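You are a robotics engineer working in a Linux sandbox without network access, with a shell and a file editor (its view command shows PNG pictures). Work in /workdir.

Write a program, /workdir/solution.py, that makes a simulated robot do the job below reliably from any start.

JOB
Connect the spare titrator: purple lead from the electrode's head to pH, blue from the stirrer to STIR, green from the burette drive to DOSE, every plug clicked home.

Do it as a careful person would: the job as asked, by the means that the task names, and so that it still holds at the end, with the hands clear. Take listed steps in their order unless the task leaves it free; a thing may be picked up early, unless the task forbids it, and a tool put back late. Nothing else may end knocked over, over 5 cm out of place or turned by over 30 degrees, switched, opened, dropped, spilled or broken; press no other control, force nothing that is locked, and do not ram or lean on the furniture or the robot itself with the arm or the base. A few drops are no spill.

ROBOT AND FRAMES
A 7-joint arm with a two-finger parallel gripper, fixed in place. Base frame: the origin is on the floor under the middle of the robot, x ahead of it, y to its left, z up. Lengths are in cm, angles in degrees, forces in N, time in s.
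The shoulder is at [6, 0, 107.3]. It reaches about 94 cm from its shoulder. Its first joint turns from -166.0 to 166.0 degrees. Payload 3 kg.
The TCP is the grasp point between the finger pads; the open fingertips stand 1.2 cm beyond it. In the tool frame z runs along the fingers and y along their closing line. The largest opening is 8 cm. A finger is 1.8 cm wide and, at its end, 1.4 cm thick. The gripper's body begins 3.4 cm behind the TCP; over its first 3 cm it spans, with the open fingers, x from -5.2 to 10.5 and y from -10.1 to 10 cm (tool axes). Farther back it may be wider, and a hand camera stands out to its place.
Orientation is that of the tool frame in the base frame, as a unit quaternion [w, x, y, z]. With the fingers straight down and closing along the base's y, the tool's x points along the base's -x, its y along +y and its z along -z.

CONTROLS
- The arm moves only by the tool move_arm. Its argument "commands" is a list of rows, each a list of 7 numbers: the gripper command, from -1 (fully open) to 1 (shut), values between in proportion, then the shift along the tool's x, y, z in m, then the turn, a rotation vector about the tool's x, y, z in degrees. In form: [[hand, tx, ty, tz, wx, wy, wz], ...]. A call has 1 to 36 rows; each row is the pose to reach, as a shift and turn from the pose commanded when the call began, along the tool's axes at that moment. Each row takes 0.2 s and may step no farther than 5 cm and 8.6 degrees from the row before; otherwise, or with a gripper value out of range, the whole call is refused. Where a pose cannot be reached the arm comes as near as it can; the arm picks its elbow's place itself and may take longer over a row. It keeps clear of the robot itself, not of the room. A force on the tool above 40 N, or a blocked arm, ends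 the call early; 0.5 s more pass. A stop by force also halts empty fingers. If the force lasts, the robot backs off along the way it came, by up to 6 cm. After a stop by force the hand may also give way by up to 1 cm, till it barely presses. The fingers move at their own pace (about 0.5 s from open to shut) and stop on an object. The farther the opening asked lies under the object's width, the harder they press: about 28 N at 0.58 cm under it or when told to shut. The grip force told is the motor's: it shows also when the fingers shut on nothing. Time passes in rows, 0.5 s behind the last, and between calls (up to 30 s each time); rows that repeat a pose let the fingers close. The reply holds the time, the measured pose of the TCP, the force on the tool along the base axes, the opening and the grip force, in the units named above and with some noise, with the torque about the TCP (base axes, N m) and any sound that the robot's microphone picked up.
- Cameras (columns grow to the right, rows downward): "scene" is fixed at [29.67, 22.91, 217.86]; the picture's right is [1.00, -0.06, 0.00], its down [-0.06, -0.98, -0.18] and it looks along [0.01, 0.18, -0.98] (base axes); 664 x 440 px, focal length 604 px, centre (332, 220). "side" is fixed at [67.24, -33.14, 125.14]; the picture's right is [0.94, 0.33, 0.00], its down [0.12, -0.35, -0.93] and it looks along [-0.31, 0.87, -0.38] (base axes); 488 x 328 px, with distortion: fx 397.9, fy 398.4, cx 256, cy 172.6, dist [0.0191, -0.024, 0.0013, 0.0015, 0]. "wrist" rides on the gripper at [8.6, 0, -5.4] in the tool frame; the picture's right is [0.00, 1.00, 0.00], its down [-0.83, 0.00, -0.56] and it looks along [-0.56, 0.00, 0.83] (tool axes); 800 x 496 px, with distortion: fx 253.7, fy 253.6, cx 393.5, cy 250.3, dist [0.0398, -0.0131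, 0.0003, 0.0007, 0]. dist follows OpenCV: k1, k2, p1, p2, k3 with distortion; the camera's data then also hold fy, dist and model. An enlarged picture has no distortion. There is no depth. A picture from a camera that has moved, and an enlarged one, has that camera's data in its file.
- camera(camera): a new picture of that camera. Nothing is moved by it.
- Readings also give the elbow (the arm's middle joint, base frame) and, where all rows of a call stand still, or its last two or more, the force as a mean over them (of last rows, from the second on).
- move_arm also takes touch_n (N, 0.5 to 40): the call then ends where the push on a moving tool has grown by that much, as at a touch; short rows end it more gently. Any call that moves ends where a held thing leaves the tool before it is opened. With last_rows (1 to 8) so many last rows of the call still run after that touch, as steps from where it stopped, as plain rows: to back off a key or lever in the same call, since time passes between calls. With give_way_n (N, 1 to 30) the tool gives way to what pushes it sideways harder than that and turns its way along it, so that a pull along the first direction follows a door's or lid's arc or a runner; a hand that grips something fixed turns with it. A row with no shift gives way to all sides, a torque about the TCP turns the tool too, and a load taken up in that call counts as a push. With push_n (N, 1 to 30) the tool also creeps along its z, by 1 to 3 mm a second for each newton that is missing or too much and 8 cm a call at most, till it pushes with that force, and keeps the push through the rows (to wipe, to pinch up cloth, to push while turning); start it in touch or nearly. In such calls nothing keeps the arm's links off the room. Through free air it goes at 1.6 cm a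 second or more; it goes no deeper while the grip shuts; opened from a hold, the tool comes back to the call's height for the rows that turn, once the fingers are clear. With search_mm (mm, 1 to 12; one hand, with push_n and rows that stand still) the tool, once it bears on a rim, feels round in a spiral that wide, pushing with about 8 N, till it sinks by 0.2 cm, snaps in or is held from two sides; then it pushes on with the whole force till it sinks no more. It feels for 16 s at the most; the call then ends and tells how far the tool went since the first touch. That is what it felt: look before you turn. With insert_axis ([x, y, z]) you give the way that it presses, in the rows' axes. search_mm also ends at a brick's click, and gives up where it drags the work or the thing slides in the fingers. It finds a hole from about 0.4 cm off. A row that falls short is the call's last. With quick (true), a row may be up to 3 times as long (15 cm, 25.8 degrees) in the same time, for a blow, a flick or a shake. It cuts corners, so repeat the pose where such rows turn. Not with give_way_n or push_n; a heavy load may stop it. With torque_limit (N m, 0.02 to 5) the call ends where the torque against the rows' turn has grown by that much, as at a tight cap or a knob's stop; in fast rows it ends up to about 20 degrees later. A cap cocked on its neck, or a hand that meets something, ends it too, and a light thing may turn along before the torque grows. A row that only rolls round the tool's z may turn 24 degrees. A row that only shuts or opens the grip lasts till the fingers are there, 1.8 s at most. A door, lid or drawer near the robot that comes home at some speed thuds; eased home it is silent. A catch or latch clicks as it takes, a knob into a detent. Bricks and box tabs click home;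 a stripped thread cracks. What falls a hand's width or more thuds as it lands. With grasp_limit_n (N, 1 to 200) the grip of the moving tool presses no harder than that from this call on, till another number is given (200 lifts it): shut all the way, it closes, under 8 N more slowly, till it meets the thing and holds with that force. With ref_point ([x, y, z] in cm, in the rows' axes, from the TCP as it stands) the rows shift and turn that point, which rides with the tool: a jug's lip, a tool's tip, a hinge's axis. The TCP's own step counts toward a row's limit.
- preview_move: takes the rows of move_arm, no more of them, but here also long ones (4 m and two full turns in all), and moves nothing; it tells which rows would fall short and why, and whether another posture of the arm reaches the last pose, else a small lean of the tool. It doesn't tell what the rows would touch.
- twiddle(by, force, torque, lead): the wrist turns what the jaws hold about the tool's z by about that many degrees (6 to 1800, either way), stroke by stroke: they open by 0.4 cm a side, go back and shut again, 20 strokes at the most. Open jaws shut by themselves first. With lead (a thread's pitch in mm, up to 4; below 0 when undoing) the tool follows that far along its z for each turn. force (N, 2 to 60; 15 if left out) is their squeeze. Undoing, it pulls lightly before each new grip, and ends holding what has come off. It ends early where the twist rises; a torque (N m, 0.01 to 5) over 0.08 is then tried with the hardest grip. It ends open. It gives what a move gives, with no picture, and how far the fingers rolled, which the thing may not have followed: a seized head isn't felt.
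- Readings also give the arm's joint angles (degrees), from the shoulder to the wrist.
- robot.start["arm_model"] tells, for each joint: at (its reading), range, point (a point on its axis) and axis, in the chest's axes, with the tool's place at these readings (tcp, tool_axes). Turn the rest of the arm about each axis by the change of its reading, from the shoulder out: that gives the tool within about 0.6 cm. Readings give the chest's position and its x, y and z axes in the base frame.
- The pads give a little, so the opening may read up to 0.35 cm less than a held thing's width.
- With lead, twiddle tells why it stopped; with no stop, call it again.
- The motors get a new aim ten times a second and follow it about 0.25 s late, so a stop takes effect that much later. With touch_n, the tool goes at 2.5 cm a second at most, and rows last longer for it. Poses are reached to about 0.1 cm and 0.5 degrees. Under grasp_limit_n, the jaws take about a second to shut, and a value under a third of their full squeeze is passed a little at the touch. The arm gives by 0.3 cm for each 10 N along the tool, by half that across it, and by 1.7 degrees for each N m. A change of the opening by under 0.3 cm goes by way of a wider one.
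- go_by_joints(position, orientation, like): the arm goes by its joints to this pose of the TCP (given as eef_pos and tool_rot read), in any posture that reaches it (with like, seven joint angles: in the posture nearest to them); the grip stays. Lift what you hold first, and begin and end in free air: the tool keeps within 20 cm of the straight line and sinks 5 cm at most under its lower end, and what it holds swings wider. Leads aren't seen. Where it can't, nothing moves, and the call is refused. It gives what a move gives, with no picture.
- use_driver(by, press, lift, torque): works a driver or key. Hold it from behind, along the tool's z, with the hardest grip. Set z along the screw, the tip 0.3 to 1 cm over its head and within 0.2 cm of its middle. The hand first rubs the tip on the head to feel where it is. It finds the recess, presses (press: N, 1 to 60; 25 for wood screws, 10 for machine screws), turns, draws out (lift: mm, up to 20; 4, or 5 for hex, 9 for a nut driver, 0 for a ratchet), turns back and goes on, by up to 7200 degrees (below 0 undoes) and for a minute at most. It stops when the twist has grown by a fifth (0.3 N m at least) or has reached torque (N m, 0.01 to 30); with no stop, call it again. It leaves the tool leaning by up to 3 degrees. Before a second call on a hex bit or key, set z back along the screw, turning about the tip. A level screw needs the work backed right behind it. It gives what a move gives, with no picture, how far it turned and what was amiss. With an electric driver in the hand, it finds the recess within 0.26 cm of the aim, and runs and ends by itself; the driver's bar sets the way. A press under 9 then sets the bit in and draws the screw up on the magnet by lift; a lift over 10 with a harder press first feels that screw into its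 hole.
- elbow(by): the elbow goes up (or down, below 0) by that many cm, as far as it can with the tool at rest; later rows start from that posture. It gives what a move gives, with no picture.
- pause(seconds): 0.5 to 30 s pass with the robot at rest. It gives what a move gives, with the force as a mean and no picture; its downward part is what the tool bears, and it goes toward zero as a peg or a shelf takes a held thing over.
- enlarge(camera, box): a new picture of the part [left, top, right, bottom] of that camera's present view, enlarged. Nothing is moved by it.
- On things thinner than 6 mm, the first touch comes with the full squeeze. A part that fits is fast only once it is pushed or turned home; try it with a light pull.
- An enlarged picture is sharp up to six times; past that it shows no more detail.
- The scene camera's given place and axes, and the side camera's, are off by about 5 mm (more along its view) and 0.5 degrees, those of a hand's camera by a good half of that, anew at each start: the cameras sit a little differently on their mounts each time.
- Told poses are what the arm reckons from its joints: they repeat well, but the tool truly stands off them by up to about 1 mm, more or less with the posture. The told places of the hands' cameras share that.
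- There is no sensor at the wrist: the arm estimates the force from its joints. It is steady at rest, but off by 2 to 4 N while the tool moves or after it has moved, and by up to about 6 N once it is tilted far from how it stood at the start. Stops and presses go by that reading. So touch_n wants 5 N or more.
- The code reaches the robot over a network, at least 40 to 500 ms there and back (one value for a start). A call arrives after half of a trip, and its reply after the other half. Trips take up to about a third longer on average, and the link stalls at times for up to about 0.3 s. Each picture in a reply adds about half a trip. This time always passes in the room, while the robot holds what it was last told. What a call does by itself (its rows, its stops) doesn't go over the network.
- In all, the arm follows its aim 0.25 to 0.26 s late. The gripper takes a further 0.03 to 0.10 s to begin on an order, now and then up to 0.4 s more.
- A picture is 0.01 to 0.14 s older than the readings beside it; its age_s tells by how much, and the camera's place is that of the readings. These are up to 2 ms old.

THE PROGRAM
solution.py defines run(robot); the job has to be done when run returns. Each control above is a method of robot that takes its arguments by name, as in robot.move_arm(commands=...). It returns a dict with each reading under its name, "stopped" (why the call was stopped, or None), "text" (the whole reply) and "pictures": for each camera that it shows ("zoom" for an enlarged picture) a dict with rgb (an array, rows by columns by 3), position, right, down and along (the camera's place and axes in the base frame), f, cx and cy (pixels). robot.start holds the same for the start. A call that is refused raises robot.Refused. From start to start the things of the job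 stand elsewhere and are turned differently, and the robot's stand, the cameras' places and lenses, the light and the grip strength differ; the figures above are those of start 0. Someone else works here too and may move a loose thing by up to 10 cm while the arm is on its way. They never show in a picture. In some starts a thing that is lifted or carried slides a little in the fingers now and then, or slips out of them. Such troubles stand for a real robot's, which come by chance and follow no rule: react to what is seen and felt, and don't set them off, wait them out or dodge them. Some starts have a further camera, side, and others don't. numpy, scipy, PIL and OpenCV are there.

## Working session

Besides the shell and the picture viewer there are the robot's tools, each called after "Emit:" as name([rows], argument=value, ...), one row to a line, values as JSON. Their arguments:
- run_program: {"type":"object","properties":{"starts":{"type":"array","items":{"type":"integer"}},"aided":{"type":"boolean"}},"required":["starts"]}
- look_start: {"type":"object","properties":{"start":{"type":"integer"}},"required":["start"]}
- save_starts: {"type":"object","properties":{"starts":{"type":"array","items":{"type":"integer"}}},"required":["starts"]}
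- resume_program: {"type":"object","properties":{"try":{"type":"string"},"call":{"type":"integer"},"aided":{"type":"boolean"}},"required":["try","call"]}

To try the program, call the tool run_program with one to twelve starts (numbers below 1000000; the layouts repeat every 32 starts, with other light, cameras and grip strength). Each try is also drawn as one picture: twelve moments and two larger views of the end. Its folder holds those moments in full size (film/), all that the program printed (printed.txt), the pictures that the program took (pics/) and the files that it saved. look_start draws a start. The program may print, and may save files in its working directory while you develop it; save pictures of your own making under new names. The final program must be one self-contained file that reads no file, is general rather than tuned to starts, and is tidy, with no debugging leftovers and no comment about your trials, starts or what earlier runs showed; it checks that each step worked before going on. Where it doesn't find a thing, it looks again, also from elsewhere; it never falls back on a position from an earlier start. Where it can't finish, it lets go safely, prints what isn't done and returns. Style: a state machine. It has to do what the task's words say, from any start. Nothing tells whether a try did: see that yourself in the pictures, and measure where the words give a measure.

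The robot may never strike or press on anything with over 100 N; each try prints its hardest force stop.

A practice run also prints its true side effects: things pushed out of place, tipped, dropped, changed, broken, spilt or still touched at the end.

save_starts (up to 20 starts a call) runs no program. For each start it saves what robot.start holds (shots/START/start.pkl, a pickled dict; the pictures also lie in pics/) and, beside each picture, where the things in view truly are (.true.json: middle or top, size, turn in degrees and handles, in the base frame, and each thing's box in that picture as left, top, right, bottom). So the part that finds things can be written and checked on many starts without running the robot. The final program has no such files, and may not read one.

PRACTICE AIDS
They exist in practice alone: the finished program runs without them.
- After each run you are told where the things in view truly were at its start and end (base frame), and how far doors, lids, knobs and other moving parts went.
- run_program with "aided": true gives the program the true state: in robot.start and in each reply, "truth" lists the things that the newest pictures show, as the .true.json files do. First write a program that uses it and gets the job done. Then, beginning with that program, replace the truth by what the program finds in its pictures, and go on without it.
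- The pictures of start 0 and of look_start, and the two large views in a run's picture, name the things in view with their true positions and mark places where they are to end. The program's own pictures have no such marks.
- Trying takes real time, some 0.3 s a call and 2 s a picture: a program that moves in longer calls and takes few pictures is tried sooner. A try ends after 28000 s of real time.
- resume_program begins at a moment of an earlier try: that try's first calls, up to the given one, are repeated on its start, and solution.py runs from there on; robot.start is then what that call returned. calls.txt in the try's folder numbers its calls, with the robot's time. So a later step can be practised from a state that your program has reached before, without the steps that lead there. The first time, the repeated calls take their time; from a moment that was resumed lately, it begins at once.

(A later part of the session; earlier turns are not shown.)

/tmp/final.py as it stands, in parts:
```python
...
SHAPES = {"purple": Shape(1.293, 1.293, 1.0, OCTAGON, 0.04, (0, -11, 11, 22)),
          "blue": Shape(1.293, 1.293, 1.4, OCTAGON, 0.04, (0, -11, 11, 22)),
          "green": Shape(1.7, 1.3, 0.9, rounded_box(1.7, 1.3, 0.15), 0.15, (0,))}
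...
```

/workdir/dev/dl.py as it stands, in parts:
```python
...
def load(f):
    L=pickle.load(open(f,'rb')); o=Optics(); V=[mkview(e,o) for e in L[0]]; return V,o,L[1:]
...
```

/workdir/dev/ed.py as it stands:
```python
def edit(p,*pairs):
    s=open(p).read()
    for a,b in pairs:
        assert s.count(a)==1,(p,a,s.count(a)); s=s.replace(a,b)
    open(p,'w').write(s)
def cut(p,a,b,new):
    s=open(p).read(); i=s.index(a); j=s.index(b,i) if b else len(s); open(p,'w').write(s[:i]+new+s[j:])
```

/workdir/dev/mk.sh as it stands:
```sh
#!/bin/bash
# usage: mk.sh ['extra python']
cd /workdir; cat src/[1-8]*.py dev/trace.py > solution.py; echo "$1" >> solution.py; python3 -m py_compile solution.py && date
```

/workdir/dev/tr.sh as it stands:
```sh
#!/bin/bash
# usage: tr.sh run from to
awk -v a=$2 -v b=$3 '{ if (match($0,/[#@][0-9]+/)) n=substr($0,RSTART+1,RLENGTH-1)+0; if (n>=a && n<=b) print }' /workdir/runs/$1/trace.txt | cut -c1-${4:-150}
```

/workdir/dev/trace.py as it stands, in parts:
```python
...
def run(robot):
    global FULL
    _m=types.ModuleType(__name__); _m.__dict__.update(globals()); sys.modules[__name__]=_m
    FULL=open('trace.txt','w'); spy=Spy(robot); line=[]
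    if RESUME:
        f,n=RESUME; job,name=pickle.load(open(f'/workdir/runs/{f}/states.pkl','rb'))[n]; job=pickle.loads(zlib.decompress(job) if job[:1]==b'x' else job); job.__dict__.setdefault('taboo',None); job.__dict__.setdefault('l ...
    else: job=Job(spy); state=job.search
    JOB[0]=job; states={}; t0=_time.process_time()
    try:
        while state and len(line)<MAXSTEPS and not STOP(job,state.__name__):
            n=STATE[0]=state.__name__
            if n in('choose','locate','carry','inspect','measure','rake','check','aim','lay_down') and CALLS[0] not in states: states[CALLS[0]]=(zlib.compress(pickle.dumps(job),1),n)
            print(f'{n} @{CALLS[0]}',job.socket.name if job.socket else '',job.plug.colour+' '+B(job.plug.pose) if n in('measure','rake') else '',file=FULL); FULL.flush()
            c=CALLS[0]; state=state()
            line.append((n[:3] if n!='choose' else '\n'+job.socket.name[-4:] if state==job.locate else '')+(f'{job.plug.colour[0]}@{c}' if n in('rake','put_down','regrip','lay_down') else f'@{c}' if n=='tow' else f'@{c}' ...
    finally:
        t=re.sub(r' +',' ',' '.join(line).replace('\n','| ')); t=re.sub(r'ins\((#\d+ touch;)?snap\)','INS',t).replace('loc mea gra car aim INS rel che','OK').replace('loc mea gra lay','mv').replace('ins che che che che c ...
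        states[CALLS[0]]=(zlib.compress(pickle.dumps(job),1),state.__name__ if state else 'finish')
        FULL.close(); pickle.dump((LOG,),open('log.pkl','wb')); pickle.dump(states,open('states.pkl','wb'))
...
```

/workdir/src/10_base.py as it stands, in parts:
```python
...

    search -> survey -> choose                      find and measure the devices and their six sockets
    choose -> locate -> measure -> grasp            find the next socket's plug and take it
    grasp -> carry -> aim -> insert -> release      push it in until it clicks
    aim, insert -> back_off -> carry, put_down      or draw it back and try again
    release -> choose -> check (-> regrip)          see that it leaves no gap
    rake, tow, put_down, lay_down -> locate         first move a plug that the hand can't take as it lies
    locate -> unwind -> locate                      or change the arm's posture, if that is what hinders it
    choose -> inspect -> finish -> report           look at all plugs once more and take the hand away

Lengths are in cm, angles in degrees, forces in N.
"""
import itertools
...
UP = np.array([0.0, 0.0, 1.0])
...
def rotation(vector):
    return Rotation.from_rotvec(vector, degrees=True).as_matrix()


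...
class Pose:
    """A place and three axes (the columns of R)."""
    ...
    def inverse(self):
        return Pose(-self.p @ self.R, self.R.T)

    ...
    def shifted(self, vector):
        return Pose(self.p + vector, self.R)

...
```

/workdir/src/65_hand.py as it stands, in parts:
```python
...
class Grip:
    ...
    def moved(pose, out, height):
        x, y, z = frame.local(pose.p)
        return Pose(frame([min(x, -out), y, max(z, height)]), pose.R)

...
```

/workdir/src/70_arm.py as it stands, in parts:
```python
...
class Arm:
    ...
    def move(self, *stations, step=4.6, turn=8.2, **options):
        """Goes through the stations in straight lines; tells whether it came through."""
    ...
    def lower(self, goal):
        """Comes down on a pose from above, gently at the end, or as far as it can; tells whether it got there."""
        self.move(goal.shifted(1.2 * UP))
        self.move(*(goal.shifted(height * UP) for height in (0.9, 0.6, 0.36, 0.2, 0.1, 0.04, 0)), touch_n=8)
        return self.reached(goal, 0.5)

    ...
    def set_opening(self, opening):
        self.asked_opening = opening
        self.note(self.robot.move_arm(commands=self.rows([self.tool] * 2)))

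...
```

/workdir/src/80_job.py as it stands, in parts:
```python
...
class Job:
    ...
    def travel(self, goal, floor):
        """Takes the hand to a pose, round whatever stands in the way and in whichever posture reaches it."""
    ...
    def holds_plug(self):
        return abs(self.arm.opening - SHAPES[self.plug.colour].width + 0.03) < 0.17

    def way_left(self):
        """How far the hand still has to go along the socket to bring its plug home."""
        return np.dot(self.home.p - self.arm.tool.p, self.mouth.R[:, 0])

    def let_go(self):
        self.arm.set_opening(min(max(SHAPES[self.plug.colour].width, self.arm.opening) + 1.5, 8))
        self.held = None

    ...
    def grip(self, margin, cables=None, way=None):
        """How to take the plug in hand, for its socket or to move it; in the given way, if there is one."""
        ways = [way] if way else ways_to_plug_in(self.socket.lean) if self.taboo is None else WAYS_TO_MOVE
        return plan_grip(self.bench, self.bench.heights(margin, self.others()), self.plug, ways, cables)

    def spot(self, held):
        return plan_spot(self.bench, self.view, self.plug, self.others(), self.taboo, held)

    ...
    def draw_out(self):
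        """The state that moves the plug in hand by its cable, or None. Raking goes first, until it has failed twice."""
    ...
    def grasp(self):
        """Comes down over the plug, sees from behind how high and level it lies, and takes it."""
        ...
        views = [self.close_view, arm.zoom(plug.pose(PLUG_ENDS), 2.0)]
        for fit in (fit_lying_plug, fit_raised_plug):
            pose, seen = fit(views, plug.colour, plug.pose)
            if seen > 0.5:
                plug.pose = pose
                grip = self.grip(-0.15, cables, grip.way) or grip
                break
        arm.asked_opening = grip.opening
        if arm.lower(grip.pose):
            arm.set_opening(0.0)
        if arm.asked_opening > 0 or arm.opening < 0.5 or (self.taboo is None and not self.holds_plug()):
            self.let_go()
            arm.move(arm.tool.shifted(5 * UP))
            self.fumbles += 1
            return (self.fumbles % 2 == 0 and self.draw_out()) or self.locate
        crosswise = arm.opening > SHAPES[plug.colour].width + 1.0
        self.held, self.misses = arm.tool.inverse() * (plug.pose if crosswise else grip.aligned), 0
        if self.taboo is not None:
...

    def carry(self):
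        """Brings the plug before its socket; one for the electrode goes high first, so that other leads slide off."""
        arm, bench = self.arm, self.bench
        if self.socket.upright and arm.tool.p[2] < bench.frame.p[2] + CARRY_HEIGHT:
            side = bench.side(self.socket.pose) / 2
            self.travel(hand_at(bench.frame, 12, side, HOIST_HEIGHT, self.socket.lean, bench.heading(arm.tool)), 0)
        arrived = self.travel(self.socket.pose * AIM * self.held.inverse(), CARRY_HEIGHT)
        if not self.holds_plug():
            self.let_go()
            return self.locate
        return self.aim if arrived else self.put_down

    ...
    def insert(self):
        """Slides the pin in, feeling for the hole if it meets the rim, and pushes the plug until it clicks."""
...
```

```bash
cd /workdir && ls runs | tail -4 && dev/tr.sh 044_start104 232 256 170 | grep -v "^check\|^choose\|refit_socket\|fit_seated"; echo ......; dev/tr.sh 044_start104 289 345 170 | grep -v "^check\|^choose\|refit_socket\|fit_seated"; python3 - <<'E'
import pickle
L,=pickle.load(open('runs/044_start104/log.pkl','rb'))
print([l[0] for l in L if not l[0].startswith('check')])
E
```

```text
041_start104
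042_start106
043_start104
044_start104
locate @232 DOSE 
   #233 t348 move 6 u-13.98 v10.01 z27.00 h-0 F [2, 1, -2] w 3.21 [-40, -35, 64, 143, 37, 59, -47]   
measure @234 DOSE green u14.98 v16.84 z0.65 h89
   #235 t352 move 13 u13.54 v16.76 z19.74 h89 F [1, 0, -2] w 2.31 [7, -35, 63, 158, 50, 50, -104]   
     fit_lying_plug u14.81 v16.81 z0.65 h88 dip 0.1 seen 0.86
grasp @236 DOSE 
   #237 t355 move 4 u12.29 v17.88 z4.29 h88 F [1, 0, -2] w 2.31 [-3, 28, 62, 158, 68, 5, -146]   
     fit_lying_plug u14.82 v16.81 z0.64 h88 dip 0.1 seen 0.73
   #239 t356 move 1 u12.30 v16.95 z2.95 h88 F [0, 0, -2] w 2.31 [0, 32, 58, 156, 66, 3, -146]   
   #240 t358 move 7 u12.12 v16.89 z1.91 h88 F [0, 0, 1] w 2.31 [1, 35, 57, 155, 65, 0, -147]   
   #241 t359 move 2 u12.11 v16.87 z1.89 h88 F [0, 0, 1] w 1.63 [1, 35, 57, 155, 65, 0, -148]   
carry @241 DOSE 
   #242 t363 move 17 u-5.01 v5.05 z10.27 h-0 F [0, -1, -2] w 1.63 [-64, -33, 115, 145, 118, 24, -96]   
aim @242 DOSE 
     fit_held_plug [0.04, 0.06, 0.36] [-0.0, -7.3, 0.2]
put_down @244 DOSE 
lay_down @244 DOSE 
     plan_spot green u-5.00 v8.00 z0.65 h0 -> u-7.00 v8.00 z0.65 h0
   #245 t366 move 3 u-7.05 v10.54 z3.96 h0 F [1, 1, -1] w 1.63 [-70, -40, 122, 149, 120, 30, -98]   
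   #246 t367 move 1 u-7.06 v10.60 z3.19 h-1 F [2, 1, -1] w 1.63 [-71, -42, 123, 148, 122, 32, -98]   
   #247 t369 move 7 u-7.04 v10.60 z2.02 h-0 F [0, 0, -1] w 1.63 [-72, -44, 124, 147, 124, 33, -99]   
   #248 t370 move 2 u-7.06 v10.62 z1.96 h-0 F [0, 0, -1] w 3.21 [-71, -45, 124, 147, 125, 33, -100]   
   #249 t372 move 4 u-6.99 v10.60 z6.92 h0 F [1, 0, -3] w 3.21 [-66, -34, 117, 151, 114, 26, -96]   
locate @249 DOSE 
   #250 t374 move 8 u-7.04 v9.95 z27.09 h0 F [0, 0, -2] w 3.21 [-30, -40, 63, 145, 40, 62, -40]   
measure @251 DOSE green u-6.86 v8.06 z0.65 h2
   #252 t376 move 3 u-6.94 v9.55 z19.66 h2 F [0, 0, -1] w 2.31 [-34, -31, 74, 151, 48, 44, -46]   
     fit_lying_plug u-6.89 v8.13 z0.65 h1 dip -0.0 seen 0.98
grasp @253 DOSE 
   #254 t379 move 4 u-7.00 v11.68 z4.03 h1 F [1, 0, -2] w 2.31 [-71, -38, 122, 152, 137, 33, -116]   
     fit_lying_plug u-6.89 v8.14 z0.67 h1 dip 0.8 seen 0.81
   #256 t380 move 1 u-6.91 v10.75 z2.67 h1 F [1, 0, -2] w 2.31 [-73, -41, 124, 149, 137, 34, -114]   
......
locate @289 STIR 
   #290 t416 move 4 u13.95 v10.03 z27.01 h0 F [1, 0, -2] w 3.23 [-5, -36, 66, 142, 39, 61, -11]   
     plan_rake plug u-5.97 v1.65 z0.64 h-13 -> op 0.0 u-2.24 v8.77 z1.62 h0 => u-2.24 v11.77 z1.62 h0
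rake @291 STIR blue u-5.97 v1.65 z0.64 h-13
   #292 t420 move 8 u-2.45 v9.77 z4.22 h0 F [1, -2, -1] w 0.0 [72, 22, -23, 142, 152, 10, -144]   
   #293 t421 move 1 u-2.21 v8.83 z2.77 h0 F [0, -1, -2] w 0.0 [72, 26, -22, 140, 153, 12, -143]   
   #294 t423 move 7 u-2.22 v8.69 z1.61 h-0 F [1, 0, -1] w 0.0 [72, 28, -22, 139, 154, 13, -143]   
   #295 t424 move 4 u-2.25 v11.79 z1.63 h-0 F [1, 0, -2] w 0.0 [76, 26, -26, 144, 158, 16, -147]   
   #296 t425 move 2 u-2.27 v11.87 z6.62 h-0 F [0, 0, -2] w 0.0 [77, 16, -27, 146, 154, 8, -146]   
locate @296 STIR 
   #297 t428 move 8 u-2.25 v11.31 z24.93 h0 F [0, 0, -2] w 0.0 [114, -9, -66, 133, 164, -33, -166]   
   #298 t429 move 1 u-2.23 v14.92 z24.89 h0 F [2, 0, -1] w 0.0 [96, -15, -46, 141, 157, -32, -158]   
   #299 t435 go_b 0 u-1.59 v16.00 z30.06 h-0 F [1, -1, -2] w 0.0 [42, -34, 0, 156, 0, 58, -2]   
   #300 t436 move 2 u-2.24 v10.04 z27.03 h-0 F [1, 0, -1] w 0.0 [42, -19, 0, 149, 0, 50, -3]   
measure @301 STIR blue u-7.78 v3.38 z0.65 h-20
   #302 t439 move 3 u-7.28 v5.92 z19.58 h10 F [0, 1, -2] w 3.1 [41, -4, -5, 148, 2, 32, -21]   
     fit_lying_plug u-7.68 v3.71 z0.66 h-20 dip -0.1 seen 0.96
grasp @303 STIR 
   #304 t441 move 4 u-7.07 v6.29 z4.19 h20 F [0, 1, -1] w 3.81 [28, 22, 11, 148, 27, 2, -54]   
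     fit_lying_plug u-7.68 v3.76 z0.77 h-19 dip 0.2 seen 0.98
   #306 t443 move 1 u-7.18 v5.36 z2.94 h20 F [-1, 2, -1] w 3.83 [30, 24, 10, 146, 26, 1, -54]   
   #307 t445 move 7 u-7.07 v5.32 z1.75 h21 F [1, 1, -2] w 3.81 [28, 27, 11, 145, 26, 0, -54]   
   #308 t446 move 2 u-7.05 v5.34 z1.75 h21 F [1, 2, -2] w 1.28 [28, 27, 11, 145, 26, 0, -54]   
lay_down @308 STIR 
     plan_spot blue u-7.68 v3.76 z0.77 h-19 -> u-7.68 v5.76 z0.65 h-19
   #309 t447 move 2 u-7.04 v5.36 z3.59 h21 F [1, 1, -2] w 1.28 [30, 23, 10, 146, 26, 2, -53]   
   #310 t450 move 10 u-6.93 v7.86 z3.64 h-19 F [-1, -1, -3] w 1.28 [54, 23, -8, 149, 47, -1, -26]   
   #311 t451 move 1 u-6.90 v7.72 z2.92 h-19 F [-1, -1, -2] w 1.28 [52, 24, -5, 148, 48, -2, -27]   
   #312 t453 move 7 u-6.92 v7.85 z1.76 h-19 F [0, 0, -2] w 1.28 [47, 26, -1, 147, 49, -4, -29]   
   #313 t454 move 2 u-6.91 v7.85 z1.77 h-19 F [0, 0, -2] w 2.75 [47, 26, 0, 147, 50, -5, -29]   
   #314 t455 move 4 u-6.94 v7.83 z6.69 h-19 F [0, -1, -2] w 2.77 [65, 17, -20, 151, 40, 4, -19]   
locate @314 STIR 
   #315 t458 move 8 u-6.87 v9.97 z27.08 h-0 F [1, 1, -2] w 2.77 [87, -28, -50, 147, -26, 55, 11]   
measure @316 STIR blue u-7.29 v6.14 z0.64 h-20
   #317 t461 move 5 u-6.79 v7.58 z19.66 h-20 F [1, 0, -2] w 1.87 [88, -12, -54, 150, -18, 33, 25]   
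     fit_lying_plug u-7.36 v6.18 z0.65 h-22 dip -0.0 seen 0.51
     lies_covered COVERED
grasp @318 STIR 
   #319 t463 move 4 u-6.76 v8.71 z4.21 h-22 F [0, 0, 0] w 1.87 [57, 21, -10, 151, 46, -1, -20]   
     fit_lying_plug u-7.29 v6.18 z0.70 h-20 dip -0.4 seen 0.86
   #321 t464 move 1 u-6.67 v7.77 z2.88 h-20 F [0, 1, -1] w 1.87 [52, 24, -5, 148, 46, -2, -24]   
   #322 t466 move 7 u-6.67 v7.75 z2.00 h-20 F [0, 0, 3] w 1.96 [47, 26, 0, 148, 46, -5, -25]   
   #323 t467 move 2 u-6.50 v7.75 z2.23 h-20 F [-4, 6, 14] w 1.17 [47, 26, 0, 148, 46, -5, -25]   
lay_down @323 STIR 
     plan_spot blue u-7.29 v6.18 z0.70 h-20 -> u-5.29 v9.18 z0.65 h-20
   #324 t469 move 2 u-6.61 v7.80 z3.71 h-20 F [0, 0, -2] w 0.24 [54, 22, -7, 149, 45, -1, -23] thud  
   #325 t470 move 2 u-4.68 v10.45 z4.37 h-20 F [8, -1, 1] w 0.24 [50, 19, 0, 154, 48, -6, -23]   
   #326 t471 move 1 u-4.45 v11.03 z3.25 h-19 F [-1, 0, -2] w 0.24 [48, 21, 3, 154, 48, -7, -24] pop  
   #327 t473 move 7 u-4.45 v10.78 z2.31 h-20 F [0, 1, -2] w 0.24 [41, 24, 9, 153, 47, -10, -24]   
   #328 t474 move 2 u-4.44 v10.79 z2.31 h-20 F [0, 1, -2] w 2.75 [41, 24, 9, 153, 47, -10, -24]   
   #329 t475 move 4 u-4.36 v10.83 z7.26 h-20 F [1, 0, -2] w 2.75 [68, 13, -19, 158, 41, 0, -16]   
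locate @329 STIR 
   #330 t478 move 8 u-4.55 v10.00 z27.04 h0 F [1, 1, -2] w 2.75 [95, -32, -55, 147, -31, 57, 18]   
measure @331 STIR blue u-11.64 v6.34 z0.65 h-40
   #332 t481 move 5 u-10.58 v7.45 z19.64 h-32 F [1, 1, -2] w 2.13 [96, -14, -67, 149, -26, 35, 38]   
     fit_lying_plug u-11.65 v6.33 z0.66 h-40 dip -0.1 seen 0.88
grasp @333 STIR 
   #334 t483 move 4 u-10.13 v9.28 z4.05 h-32 F [0, 0, -2] w 2.13 [69, 32, -31, 159, 0, -33, 33]   
     fit_lying_plug u-11.62 v6.35 z0.74 h-40 dip 0.1 seen 1.00
   #336 t484 move 1 u-10.13 v9.13 z3.95 h-32 F [1, 0, -2] w 2.13 [69, 33, -31, 159, 0, -33, 34]   
   #337 t485 move 7 u-10.08 v8.65 z3.45 h-32 F [0, 0, -2] w 2.13 [66, 33, -26, 158, 4, -33, 30]   
   #338 t486 move 2 u-10.08 v8.65 z3.45 h-32 F [0, 0, -2] w 3.63 [66, 33, -26, 158, 4, -33, 30]   
   #339 t487 move 2 u-10.06 v8.66 z8.41 h-32 F [1, -1, -1] w 3.63 [72, 22, -32, 161, 9, -25, 23]   
locate @339 STIR 
unwind @339 STIR 
   #340 t488 move 1 u-10.06 v8.67 z9.01 h-32 F [1, -1, -2] w 3.63 [74, 20, -34, 162, 10, -24, 22]   
   #341 t489 move 2 u-10.08 v14.98 z9.03 h-32 F [2, 0, -3] w 3.63 [73, 17, -34, 172, 10, -32, 21]   
   #342 t491 move 3 u-10.00 v14.96 z22.04 h-32 F [0, 0, -1] w 3.63 [96, -15, -43, 156, 108, -30, -78]   
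   #343 t494 go_b 0 u-7.12 v16.00 z30.02 h0 F [1, 1, -2] w 3.63 [20, -33, 14, 155, 9, 58, -19]   
locate @343 STIR 
   #344 t496 move 2 u-7.04 v10.02 z26.93 h-0 F [1, 0, -2] w 3.63 [18, -19, 17, 148, 7, 51, -15]   
measure @345 STIR blue u-11.63 v6.32 z0.65 h-40
['locate#201', 'measure#203', 'grasp#205', 'locate#214', 'measure#216', 'grasp#218', 'aim#223', 'aim#224', 'locate#234', 'measure#236', 'grasp#238', 'aim#243', 'aim#244', 'locate#251', 'measure#253', 'grasp#255', 'aim#260', 'aim#261', 'locate#291', 'locate#301', 'measure#303', 'grasp#305', 'locate#316', 'measure#318', 'grasp#320', 'locate#331', 'measure#333', 'grasp#335', 'locate#345', 'measure#347', 'grasp#349', 'aim#354', 'aim#355', 'locate#377', 'measure#379', 'grasp#381', 'aim#386', 'aim#387', 'locate#397', 'locate#404', 'measure#406', 'grasp#408', 'aim#413', 'aim#414']
```

```bash
cd /workdir && python3 - <<'E'
import sys; sys.path.insert(0,'dev')
from ed import *
cut('src/80_job.py','        if arm.lower(grip.pose):\n','    def carry(self):','''        if not arm.lower(grip.pose):
            return self.fumble
        arm.set_opening(0.0)
        if not self.has_grip():
            return self.fumble
        crosswise = arm.opening > SHAPES[plug.colour].width + 1.0
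        self.held, self.misses = arm.tool.inverse() * (plug.pose if crosswise else grip.aligned), 0
        if self.taboo is None:
            pitch = np.degrees(np.arctan2(-self.held.R[2, 0], self.held.R[0, 0]))
            self.held = Pose(self.held.p * [1, 0, 1], rotation([0, pitch, 0]))
        return self.lift

    def lift(self):
        """Lifts the plug over the other leads, and makes sure that it has come along."""
        self.arm.move(self.arm.tool.shifted(2 * UP), step=1.0)
        if not self.has_grip():
            return self.fumble
        return self.carry if self.taboo is None else self.lay_down

    def fumble(self):
        """Lets go after a failed grasp. After every second one, the plug is moved by its cable."""
        self.let_go()
        self.arm.move(self.arm.tool.shifted(5 * UP))
        self.fumbles += 1
        return (self.fumbles % 2 == 0 and self.draw_out()) or self.locate

    def lay_down(self):
        """Lays the held plug on a better spot, or back where it was."""
        arm, goal = self.arm, (self.spot(self.held) or self.plug.pose) * self.held.inverse()
        if self.travel(goal.shifted(2 * UP), 0):
            arm.lower(goal.shifted(0.1 * UP))
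        self.let_go()
        arm.move(arm.tool.shifted(5 * UP), step=1.5)
        return self.locate

''')
edit('src/80_job.py',
 ('''    def way_left(self):
''','''    def has_grip(self):
        """Whether the plug in hand is held well enough: squarely for its socket, or anyhow if it is only moved."""
        return self.holds_plug() if self.taboo is None else self.arm.opening > 0.5

    def way_left(self):
'''))
cut('src/10_base.py','    search -> survey','\nLengths are in cm','''    search -> survey -> choose                      find and measure the devices and their six sockets
    choose -> locate -> measure -> grasp -> lift    find the next socket's plug and take it
    lift -> carry -> aim -> insert -> release       push it in until it clicks
    release -> choose -> check (-> regrip)          see that it leaves no gap
    choose -> inspect -> finish -> report           look at all plugs once more and take the hand away

    rake, tow, put_down, lay_down -> locate         move a plug that the hand can't take as it lies
    fumble, unwind -> locate                        begin anew after a failed grasp, or in another posture
    back_off -> carry, put_down                     draw back a plug that didn't go in
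''')
edit('dev/trace.py',
 (".replace('loc mea gra car aim INS rel che','OK').replace('loc mea gra lay','mv')",".replace('loc mea gra lif car aim INS rel che','OK').replace('loc mea gra lif lay','mv')"))
E
awk 'length>120{print FILENAME": "FNR}' src/*.py; dev/mk.sh; rm -rf old/src_045; cp -r src old/src_045
```

```text
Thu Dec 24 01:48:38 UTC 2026
```

Emit:
run_program(starts=[108,109,110,111,112,113,114,136])

```text
start 108: the program ran to its end; ended at 379 s after 199 calls; force stops 0; side effects: none; picture: runs/045_start108/film.png
truly, at the start (base frame, cm): green lead middle [43.5, 34.4, 74.3]; green plug middle [28.1, 50.7, 74.6], turned 43.0 degrees; green plug middle [58.5, 17.7, 74.6], turned -137.0 degrees; blue lead middle [39.6, 54.6, 74.3]; blue plug middle [20.7, 67.0, 74.7], turned 56.0 degrees; blue plug middle [58.4, 41.8, 74.7], turned -124.0 degrees; purple lead middle [45.8, 40.5, 74.3]; purple plug middle [29.9, 59.1, 74.7], turned 40.0 degrees; purple plug middle [61.3, 21.6, 74.7], turned -140.0 degrees
truly, at the end (base frame, cm): green lead middle [48.3, 34.5, 76.4]; green plug middle [51.4, 45.8, 79.0], turned -45.0 degrees; green plug middle [63.8, 33.4, 79.0], turned -45.0 degrees; blue lead middle [35.2, 48.6, 76.5]; blue plug middle [32.2, 65.4, 79.0], turned -45.0 degrees; blue plug middle [48.1, 49.5, 79.0], turned -45.0 degrees; purple lead middle [37.2, 62.4, 85.8]; purple plug middle [37.0, 70.2, 94.5], turned -51.0 degrees; purple plug middle [44.4, 52.9, 79.0], turned -45.0 degrees; green case middle [70.9, 10.1, 74.8], turned -51.0 degrees; tin middle [76.9, 16.1, 74.8], turned -30.0 degrees
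truly, parts that move: mailer left inner wall turns from 90 (shut) to 0 (open) degrees: 0 at the start, 0 to 0 on the way, 0 at the end; mailer left wall top turns from 90 (shut) to 0 (open) degrees: 0 at the start, 0 to 0 on the way, 0 at the end; mailer left outer wall turns from 90 (shut) to 0 (open) degrees: 0 at the start, 0 to 0 on the way, 0 at the end; mailer left back ear turns from 90 (shut) to 0 (open) degrees: 0 at the start, 0 to 0 on the way, 0 at the end; mailer left front ear turns from 90 (shut) to 0 (open) degrees: -0 at the start, -0 to -0 on the way, -0 at the end
 | pH@15 OK | head@36 mvp@46 OK | rrer@74 mvb@84 OK | STIR@110 rakb@112 rakb@119 OK | rive@144 OK | DOSE@165 OK END cpu 23 MB 426 plugged [1, 1, 1, 1, 1, 1]

start 109: the program ran to its end; ended at 262 s after 193 calls; force stops 0; side effects: none; picture: runs/045_start109/film.png
truly, at the start (base frame, cm): green lead middle [39.9, 38.3, 74.3]; green plug middle [22.8, 52.8, 74.6], turned 49.0 degrees; green plug middle [56.9, 23.6, 74.6], turned -131.0 degrees; blue lead middle [31.9, 48.0, 74.3]; blue plug middle [13.3, 61.0, 74.7], turned 54.0 degrees; blue plug middle [50.1, 34.4, 74.7], turned -126.0 degrees; purple lead middle [38.5, 53.3, 74.3]; purple plug middle [19.1, 68.2, 74.7], turned 52.0 degrees; purple plug middle [57.5, 37.9, 74.7], turned -128.0 degrees; square titrant bottle middle [14.7, 76.2, 78.4], turned -45.0 degrees
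truly, at the end (base frame, cm): green lead middle [48.3, 34.6, 76.3]; green plug middle [51.4, 45.8, 79.0], turned -45.0 degrees; green plug middle [63.8, 33.4, 79.0], turned -45.0 degrees; blue lead middle [35.1, 48.6, 76.4]; blue plug middle [32.2, 65.4, 79.0], turned -45.0 degrees; blue plug middle [48.1, 49.5, 79.0], turned -45.0 degrees; purple lead middle [37.5, 61.7, 86.2]; purple plug middle [37.0, 70.2, 94.5], turned -116.0 degrees; purple plug middle [44.4, 52.9, 78.9], turned -45.0 degrees; green case middle [70.9, 10.1, 74.8], turned -51.0 degrees; tin middle [76.9, 16.1, 74.8], turned -30.0 degrees
truly, parts that move: mailer left inner wall turns from 90 (shut) to 0 (open) degrees: 0 at the start, 0 to 0 on the way, 0 at the end; mailer left wall top turns from 90 (shut) to 0 (open) degrees: 0 at the start, 0 to 0 on the way, 0 at the end; mailer left outer wall turns from 90 (shut) to 0 (open) degrees: 0 at the start, 0 to 0 on the way, 0 at the end; mailer left front ear turns from 90 (shut) to 0 (open) degrees: -0 at the start, -0 to -0 on the way, -0 at the end; mailer left back ear turns from 90 (shut) to 0 (open) degrees: 0 at the start, 0 to 0 on the way, 0 at the end
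 | pH@15 mvb@25 rakp@32 mvp@47 OK | head@73 OK | rrer@96 OK | STIR@117 OK | rive@138 OK | DOSE@159 OK END cpu 23 MB 425 plugged [1, 1, 1, 1, 1, 1]

start 110: the program ran to its end; ended at 269 s after 193 calls; force stops 0; side effects: none; picture: runs/045_start110/film.png
truly, at the start (base frame, cm): green lead middle [44.5, 5.9, 74.3]; green plug middle [42.3, 27.8, 74.6], turned 16.0 degrees; green plug middle [42.7, -16.5, 74.6], turned 174.0 degrees; blue lead middle [48.5, 22.0, 74.4]; blue plug middle [48.9, 44.4, 74.7], turned 9.0 degrees; blue plug middle [46.5, -0.5, 74.7], turned -178.0 degrees; purple lead middle [51.7, 13.8, 74.3]; purple plug middle [46.1, 37.6, 74.7], turned 15.0 degrees; purple plug middle [56.3, -10.2, 74.7], turned -168.0 degrees
truly, at the end (base frame, cm): green lead middle [48.9, 0.6, 76.3]; green plug middle [58.8, 6.0, 79.0], turned -90.0 degrees; green plug middle [58.7, -11.5, 79.0], turned -91.0 degrees; blue lead middle [49.0, 20.2, 76.4]; blue plug middle [59.0, 33.5, 79.0], turned -90.0 degrees; blue plug middle [59.0, 11.0, 79.0], turned -90.0 degrees; purple lead middle [58.7, 26.9, 86.5]; purple plug middle [65.8, 33.5, 94.5], turned 162.0 degrees; purple plug middle [58.8, 16.0, 79.0], turned -86.0 degrees; green case middle [47.3, -33.0, 74.8], turned -96.0 degrees; tin middle [55.8, -33.0, 74.8], turned -75.0 degrees
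truly, parts that move: mailer left inner wall turns from 90 (shut) to 0 (open) degrees: 0 at the start, 0 to 0 on the way, 0 at the end; mailer left wall top turns from 90 (shut) to 0 (open) degrees: 0 at the start, 0 to 0 on the way, 0 at the end; mailer left outer wall turns from 90 (shut) to 0 (open) degrees: 0 at the start, 0 to 0 on the way, 0 at the end; mailer left back ear turns from 90 (shut) to 0 (open) degrees: 0 at the start, 0 to 0 on the way, 0 at the end
 | pH@15 mvp@25(#26 short;JOINTS) OK | head@56 OK(#78 short;JOINTS) | rrer@82 OK | STIR@103 OK | rive@123 OK | DOSE@144 mvg@154 OK END cpu 21 MB 426 plugged [1, 1, 1, 1, 1, 1]

start 111: the program ran to its end; ended at 319 s after 205 calls; force stops 0; side effects: none; picture: runs/045_start111/film.png
truly, at the start (base frame, cm): green lead middle [29.6, 30.7, 74.3]; green plug middle [14.1, 47.0, 74.6], turned 43.0 degrees; green plug middle [44.8, 14.2, 74.6], turned -137.0 degrees; blue lead middle [28.4, 40.6, 74.3]; blue plug middle [11.3, 55.5, 74.7], turned 48.0 degrees; blue plug middle [45.2, 25.4, 74.7], turned -132.0 degrees; purple lead middle [42.4, 36.5, 74.3]; purple plug middle [26.0, 54.7, 74.7], turned 41.0 degrees; purple plug middle [58.3, 17.9, 74.7], turned -139.0 degrees
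truly, at the end (base frame, cm): green lead middle [41.3, 27.5, 76.3]; green plug middle [44.4, 38.7, 79.0], turned -45.0 degrees; green plug middle [56.8, 26.3, 79.0], turned -45.0 degrees; blue lead middle [28.2, 41.5, 76.5]; blue plug middle [25.1, 58.3, 79.0], turned -45.0 degrees; blue plug middle [41.0, 42.4, 79.0], turned -45.0 degrees; purple lead middle [32.6, 51.7, 84.9]; purple plug middle [29.9, 63.2, 94.5], turned 65.0 degrees; purple plug middle [37.3, 45.8, 78.9], turned -45.0 degrees; green case middle [63.9, 3.0, 74.8], turned -51.0 degrees; tin middle [69.9, 9.1, 74.8], turned -30.0 degrees
truly, parts that move: mailer left inner wall turns from 90 (shut) to 0 (open) degrees: 0 at the start, 0 to 0 on the way, 0 at the end; mailer left wall top turns from 90 (shut) to 0 (open) degrees: 0 at the start, 0 to 0 on the way, 0 at the end; mailer left outer wall turns from 90 (shut) to 0 (open) degrees: 0 at the start, 0 to 0 on the way, 0 at the end; mailer left front ear turns from 90 (shut) to 0 (open) degrees: -0 at the start, -0 to -0 on the way, -0 at the end; mailer left back ear turns from 90 (shut) to 0 (open) degrees: 0 at the start, 0 to 0 on the way, 0 at the end
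 | pH@15 mvg@25 mvp@41 OK | head@66 mvp@77 loc(#83 short;#84 short;JOINTS) mea gra lif car aim INS rel che | rrer@108 OK | STIR@129 OK | rive@150 OK | DOSE@171 OK END cpu 23 MB 426 plugged [1, 1, 1, 1, 1, 1]

start 112: the program ran to its end; ended at 327 s after 207 calls; force stops 0; side effects: none; picture: runs/045_start112/film.png
truly, at the start (base frame, cm): green lead middle [48.8, 1.7, 74.3]; green plug middle [48.5, 24.1, 74.6], turned 0.0 degrees; green plug middle [48.7, -20.8, 74.6], turned -180.0 degrees; blue lead middle [62.4, 11.6, 74.3]; blue plug middle [60.8, 34.2, 74.7], turned 11.0 degrees; blue plug middle [61.0, -11.0, 74.7], turned 175.0 degrees; purple lead middle [60.0, 0.0, 74.3]; purple plug middle [58.9, 24.3, 74.7], turned 9.0 degrees; purple plug middle [58.6, -24.4, 74.7], turned 177.0 degrees
truly, at the end (base frame, cm): green lead middle [53.3, -10.1, 76.4]; green plug middle [63.7, -4.0, 79.0], turned -90.0 degrees; green plug middle [63.7, -21.5, 79.0], turned -90.0 degrees; blue lead middle [54.6, 8.7, 76.9]; blue plug middle [64.0, 23.4, 79.0], turned -89.0 degrees; blue plug middle [64.0, 1.0, 79.0], turned -90.0 degrees; purple lead middle [65.5, 17.6, 86.1]; purple plug middle [70.8, 23.5, 94.5], turned -129.0 degrees; purple plug middle [63.8, 6.0, 79.0], turned -90.0 degrees; green case middle [52.3, -43.0, 74.8], turned -96.0 degrees; tin middle [60.8, -43.0, 74.8], turned -75.0 degrees
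truly, parts that move: mailer left inner wall turns from 90 (shut) to 0 (open) degrees: 0 at the start, 0 to 0 on the way, 0 at the end; mailer left wall top turns from 90 (shut) to 0 (open) degrees: 0 at the start, 0 to 0 on the way, 0 at the end; mailer left outer wall turns from 90 (shut) to 0 (open) degrees: 0 at the start, 0 to 0 on the way, 0 at the end; mailer left back ear turns from 90 (shut) to 0 (open) degrees: 0 at the start, 0 to 0 on the way, 0 at the end; mailer left front ear turns from 90 (shut) to 0 (open) degrees: -0 at the start, -0 to -0 on the way, -0 at the end
 | pH@15 rakp@17 mvp@32 OK | head@58 mvp@68 OK | rrer@96 mvb@106 OK | STIR@131 OK | rive@152 OK | DOSE@173 OK END cpu 24 MB 426 plugged [1, 1, 1, 1, 1, 1]

start 113: the program ran to its end; ended at 338 s after 220 calls; force stops 0; side effects: none; picture: runs/045_start113/film.png
truly, at the start (base frame, cm): green lead middle [29.7, 42.6, 74.3]; green plug middle [12.4, 56.9, 74.6], turned 50.0 degrees; green plug middle [46.8, 28.0, 74.6], turned -130.0 degrees; blue lead middle [27.7, 59.6, 74.3]; blue plug middle [11.1, 74.8, 74.7], turned 48.0 degrees; blue plug middle [44.7, 44.7, 74.7], turned -133.0 degrees; purple lead middle [35.7, 49.3, 74.4]; purple plug middle [21.0, 68.4, 74.7], turned 39.0 degrees; purple plug middle [52.6, 32.1, 74.7], turned -132.0 degrees
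truly, at the end (base frame, cm): green lead middle [37.7, 38.1, 76.3]; green plug middle [40.8, 49.3, 79.0], turned -45.0 degrees; green plug middle [53.2, 36.9, 79.0], turned -45.0 degrees; blue lead middle [24.5, 52.2, 76.5]; blue plug middle [21.5, 68.9, 79.0], turned -45.0 degrees; blue plug middle [37.5, 53.0, 79.0], turned -45.0 degrees; purple lead middle [26.4, 64.8, 85.7]; purple plug middle [26.3, 73.7, 94.5], turned -37.0 degrees; purple plug middle [33.8, 56.4, 79.0], turned -44.0 degrees; green case middle [60.3, 13.7, 74.8], turned -51.0 degrees; tin middle [66.3, 19.7, 74.8], turned -30.0 degrees
truly, parts that move: mailer left inner wall turns from 90 (shut) to 0 (open) degrees: 0 at the start, 0 to 0 on the way, 0 at the end; mailer left wall top turns from 90 (shut) to 0 (open) degrees: 0 at the start, 0 to 0 on the way, 0 at the end; mailer left outer wall turns from 90 (shut) to 0 (open) degrees: 0 at the start, 0 to 0 on the way, 0 at the end; mailer left front ear turns from 90 (shut) to 0 (open) degrees: -0 at the start, -0 to -0 on the way, -0 at the end; mailer left back ear turns from 90 (shut) to 0 (open) degrees: 0 at the start, 0 to 0 on the way, 0 at the end
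 | pH@15 mvp@26 OK | head@51 rakp@53 mvp@68 OK | rrer@96 rakb@98 mvb@113 OK | STIR@138 rakb@140 OK | rive@165 OK | DOSE@186 OK END cpu 26 MB 426 plugged [1, 1, 1, 1, 1, 1]

start 114: the program ran to its end; ended at 273 s after 199 calls; force stops 0; side effects: none; picture: runs/045_start114/film.png
truly, at the start (base frame, cm): green lead middle [31.4, 35.6, 74.3]; green plug middle [15.5, 51.5, 74.6], turned 45.0 degrees; green plug middle [47.0, 19.5, 74.6], turned -135.0 degrees; blue lead middle [30.4, 54.4, 74.3]; blue plug middle [16.5, 71.7, 74.7], turned 51.0 degrees; blue plug middle [43.7, 36.3, 74.7], turned -134.0 degrees; purple lead middle [33.4, 52.5, 74.4]; purple plug middle [13.9, 67.2, 74.7], turned 48.0 degrees; purple plug middle [51.9, 36.5, 74.7], turned -130.0 degrees
truly, at the end (base frame, cm): green lead middle [42.6, 31.5, 76.4]; green plug middle [44.4, 45.8, 79.0], turned -45.0 degrees; green plug middle [56.7, 33.4, 78.9], turned -45.0 degrees; blue lead middle [25.3, 49.7, 76.5]; blue plug middle [25.1, 65.4, 79.0], turned -45.0 degrees; blue plug middle [41.0, 49.5, 79.0], turned -45.0 degrees; purple lead middle [30.3, 61.3, 86.1]; purple plug middle [29.9, 70.2, 94.5], turned -129.0 degrees; purple plug middle [37.3, 52.8, 78.9], turned -44.0 degrees; green case middle [63.9, 10.1, 74.8], turned -51.0 degrees; tin middle [69.9, 16.1, 74.8], turned -30.0 degrees
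truly, parts that move: mailer left inner wall turns from 90 (shut) to 0 (open) degrees: 0 at the start, 0 to 0 on the way, 0 at the end; mailer left wall top turns from 90 (shut) to 0 (open) degrees: 0 at the start, 0 to 0 on the way, 0 at the end; mailer left outer wall turns from 90 (shut) to 0 (open) degrees: 0 at the start, 0 to 0 on the way, 0 at the end; mailer left front ear turns from 90 (shut) to 0 (open) degrees: -0 at the start, -0 to -0 on the way, -0 at the end; mailer left back ear turns from 90 (shut) to 0 (open) degrees: 0 at the start, 0 to 0 on the way, 0 at the end
 | pH@15 rakp@17 OK | head@43 mvp@53 OK | rrer@81 rakb@83 mvb@98 OK | STIR@124 OK | rive@145 OK | DOSE@166 OK END cpu 23 MB 428 plugged [1, 1, 1, 1, 1, 1]

start 136: the program ran to its end; ended at 342 s after 252 calls; force stops 1, the hardest at 40 N; side effects: leads greena on the floor; leads greenb on the floor; picture: runs/045_start136/film.png
truly, at the start (base frame, cm): green lead middle [32.1, 23.1, 74.3]; green plug middle [17.3, 39.9, 74.6], turned 41.0 degrees; green plug middle [46.6, 5.9, 74.6], turned -139.0 degrees; blue lead middle [32.7, 42.2, 74.3]; blue plug middle [17.8, 59.3, 74.7], turned 41.0 degrees; blue plug middle [47.4, 24.9, 74.7], turned -139.0 degrees; purple lead middle [34.5, 29.3, 74.3]; purple plug middle [18.1, 47.4, 74.7], turned 41.0 degrees; purple plug middle [50.5, 10.8, 74.7], turned -139.0 degrees
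truly, at the end (base frame, cm): green lead middle [40.0, -7.7, 0.3]; green plug middle [47.3, -28.8, 0.6], turned -169.0 degrees; green plug middle [28.8, 11.6, 0.6], turned 40.0 degrees; blue lead middle [25.3, 35.6, 76.6]; blue plug middle [25.1, 51.3, 79.0], turned -45.0 degrees; blue plug middle [41.0, 35.4, 79.0], turned -45.0 degrees; purple lead middle [29.1, 45.5, 84.9]; purple plug middle [29.9, 56.0, 94.5], turned -116.0 degrees; purple plug middle [37.3, 38.7, 79.0], turned -45.0 degrees; green case middle [63.9, -4.0, 74.8], turned -51.0 degrees; tin middle [69.9, 2.0, 74.8], turned -30.0 degrees
truly, parts that move: mailer left inner wall turns from 90 (shut) to 0 (open) degrees: 0 at the start, 0 to 0 on the way, 0 at the end; mailer left outer wall turns from 90 (shut) to 0 (open) degrees: 0 at the start, 0 to 0 on the way, 0 at the end; mailer left front ear turns from 90 (shut) to 0 (open) degrees: -0 at the start, -0 to -0 on the way, -0 at the end; mailer left back ear turns from 90 (shut) to 0 (open) degrees: 0 at the start, 0 to 0 on the way, 0 at the end; mailer left wall top turns from 90 (shut) to 0 (open) degrees: 0 at the start, 0 to 0 on the way, 0 at the end
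Not done: the green lead isn't home in the burette drive.
Not done: the green lead isn't home in DOSE.
 | pH@15 OK | head@36 loc mea gra(#45 limit at 40 N) lif layp@46 OK | rrer@74 rakb@76(#80 touch;thud, thud) rakb@84 OK | STIR@110 mvb@120 OK | rive@146 loc | DOSE@156 loc | rive@166 loc | DOSE@176 loc ins che che regp@194 ins rel che ins che che che che ins | rive@211 loc | DOSE@221 loc | rive@231 loc | DOSE@241 loc ins fin rep cpu 41 MB 426 plugged [1, 1, 1, 1, 0, 0]
```

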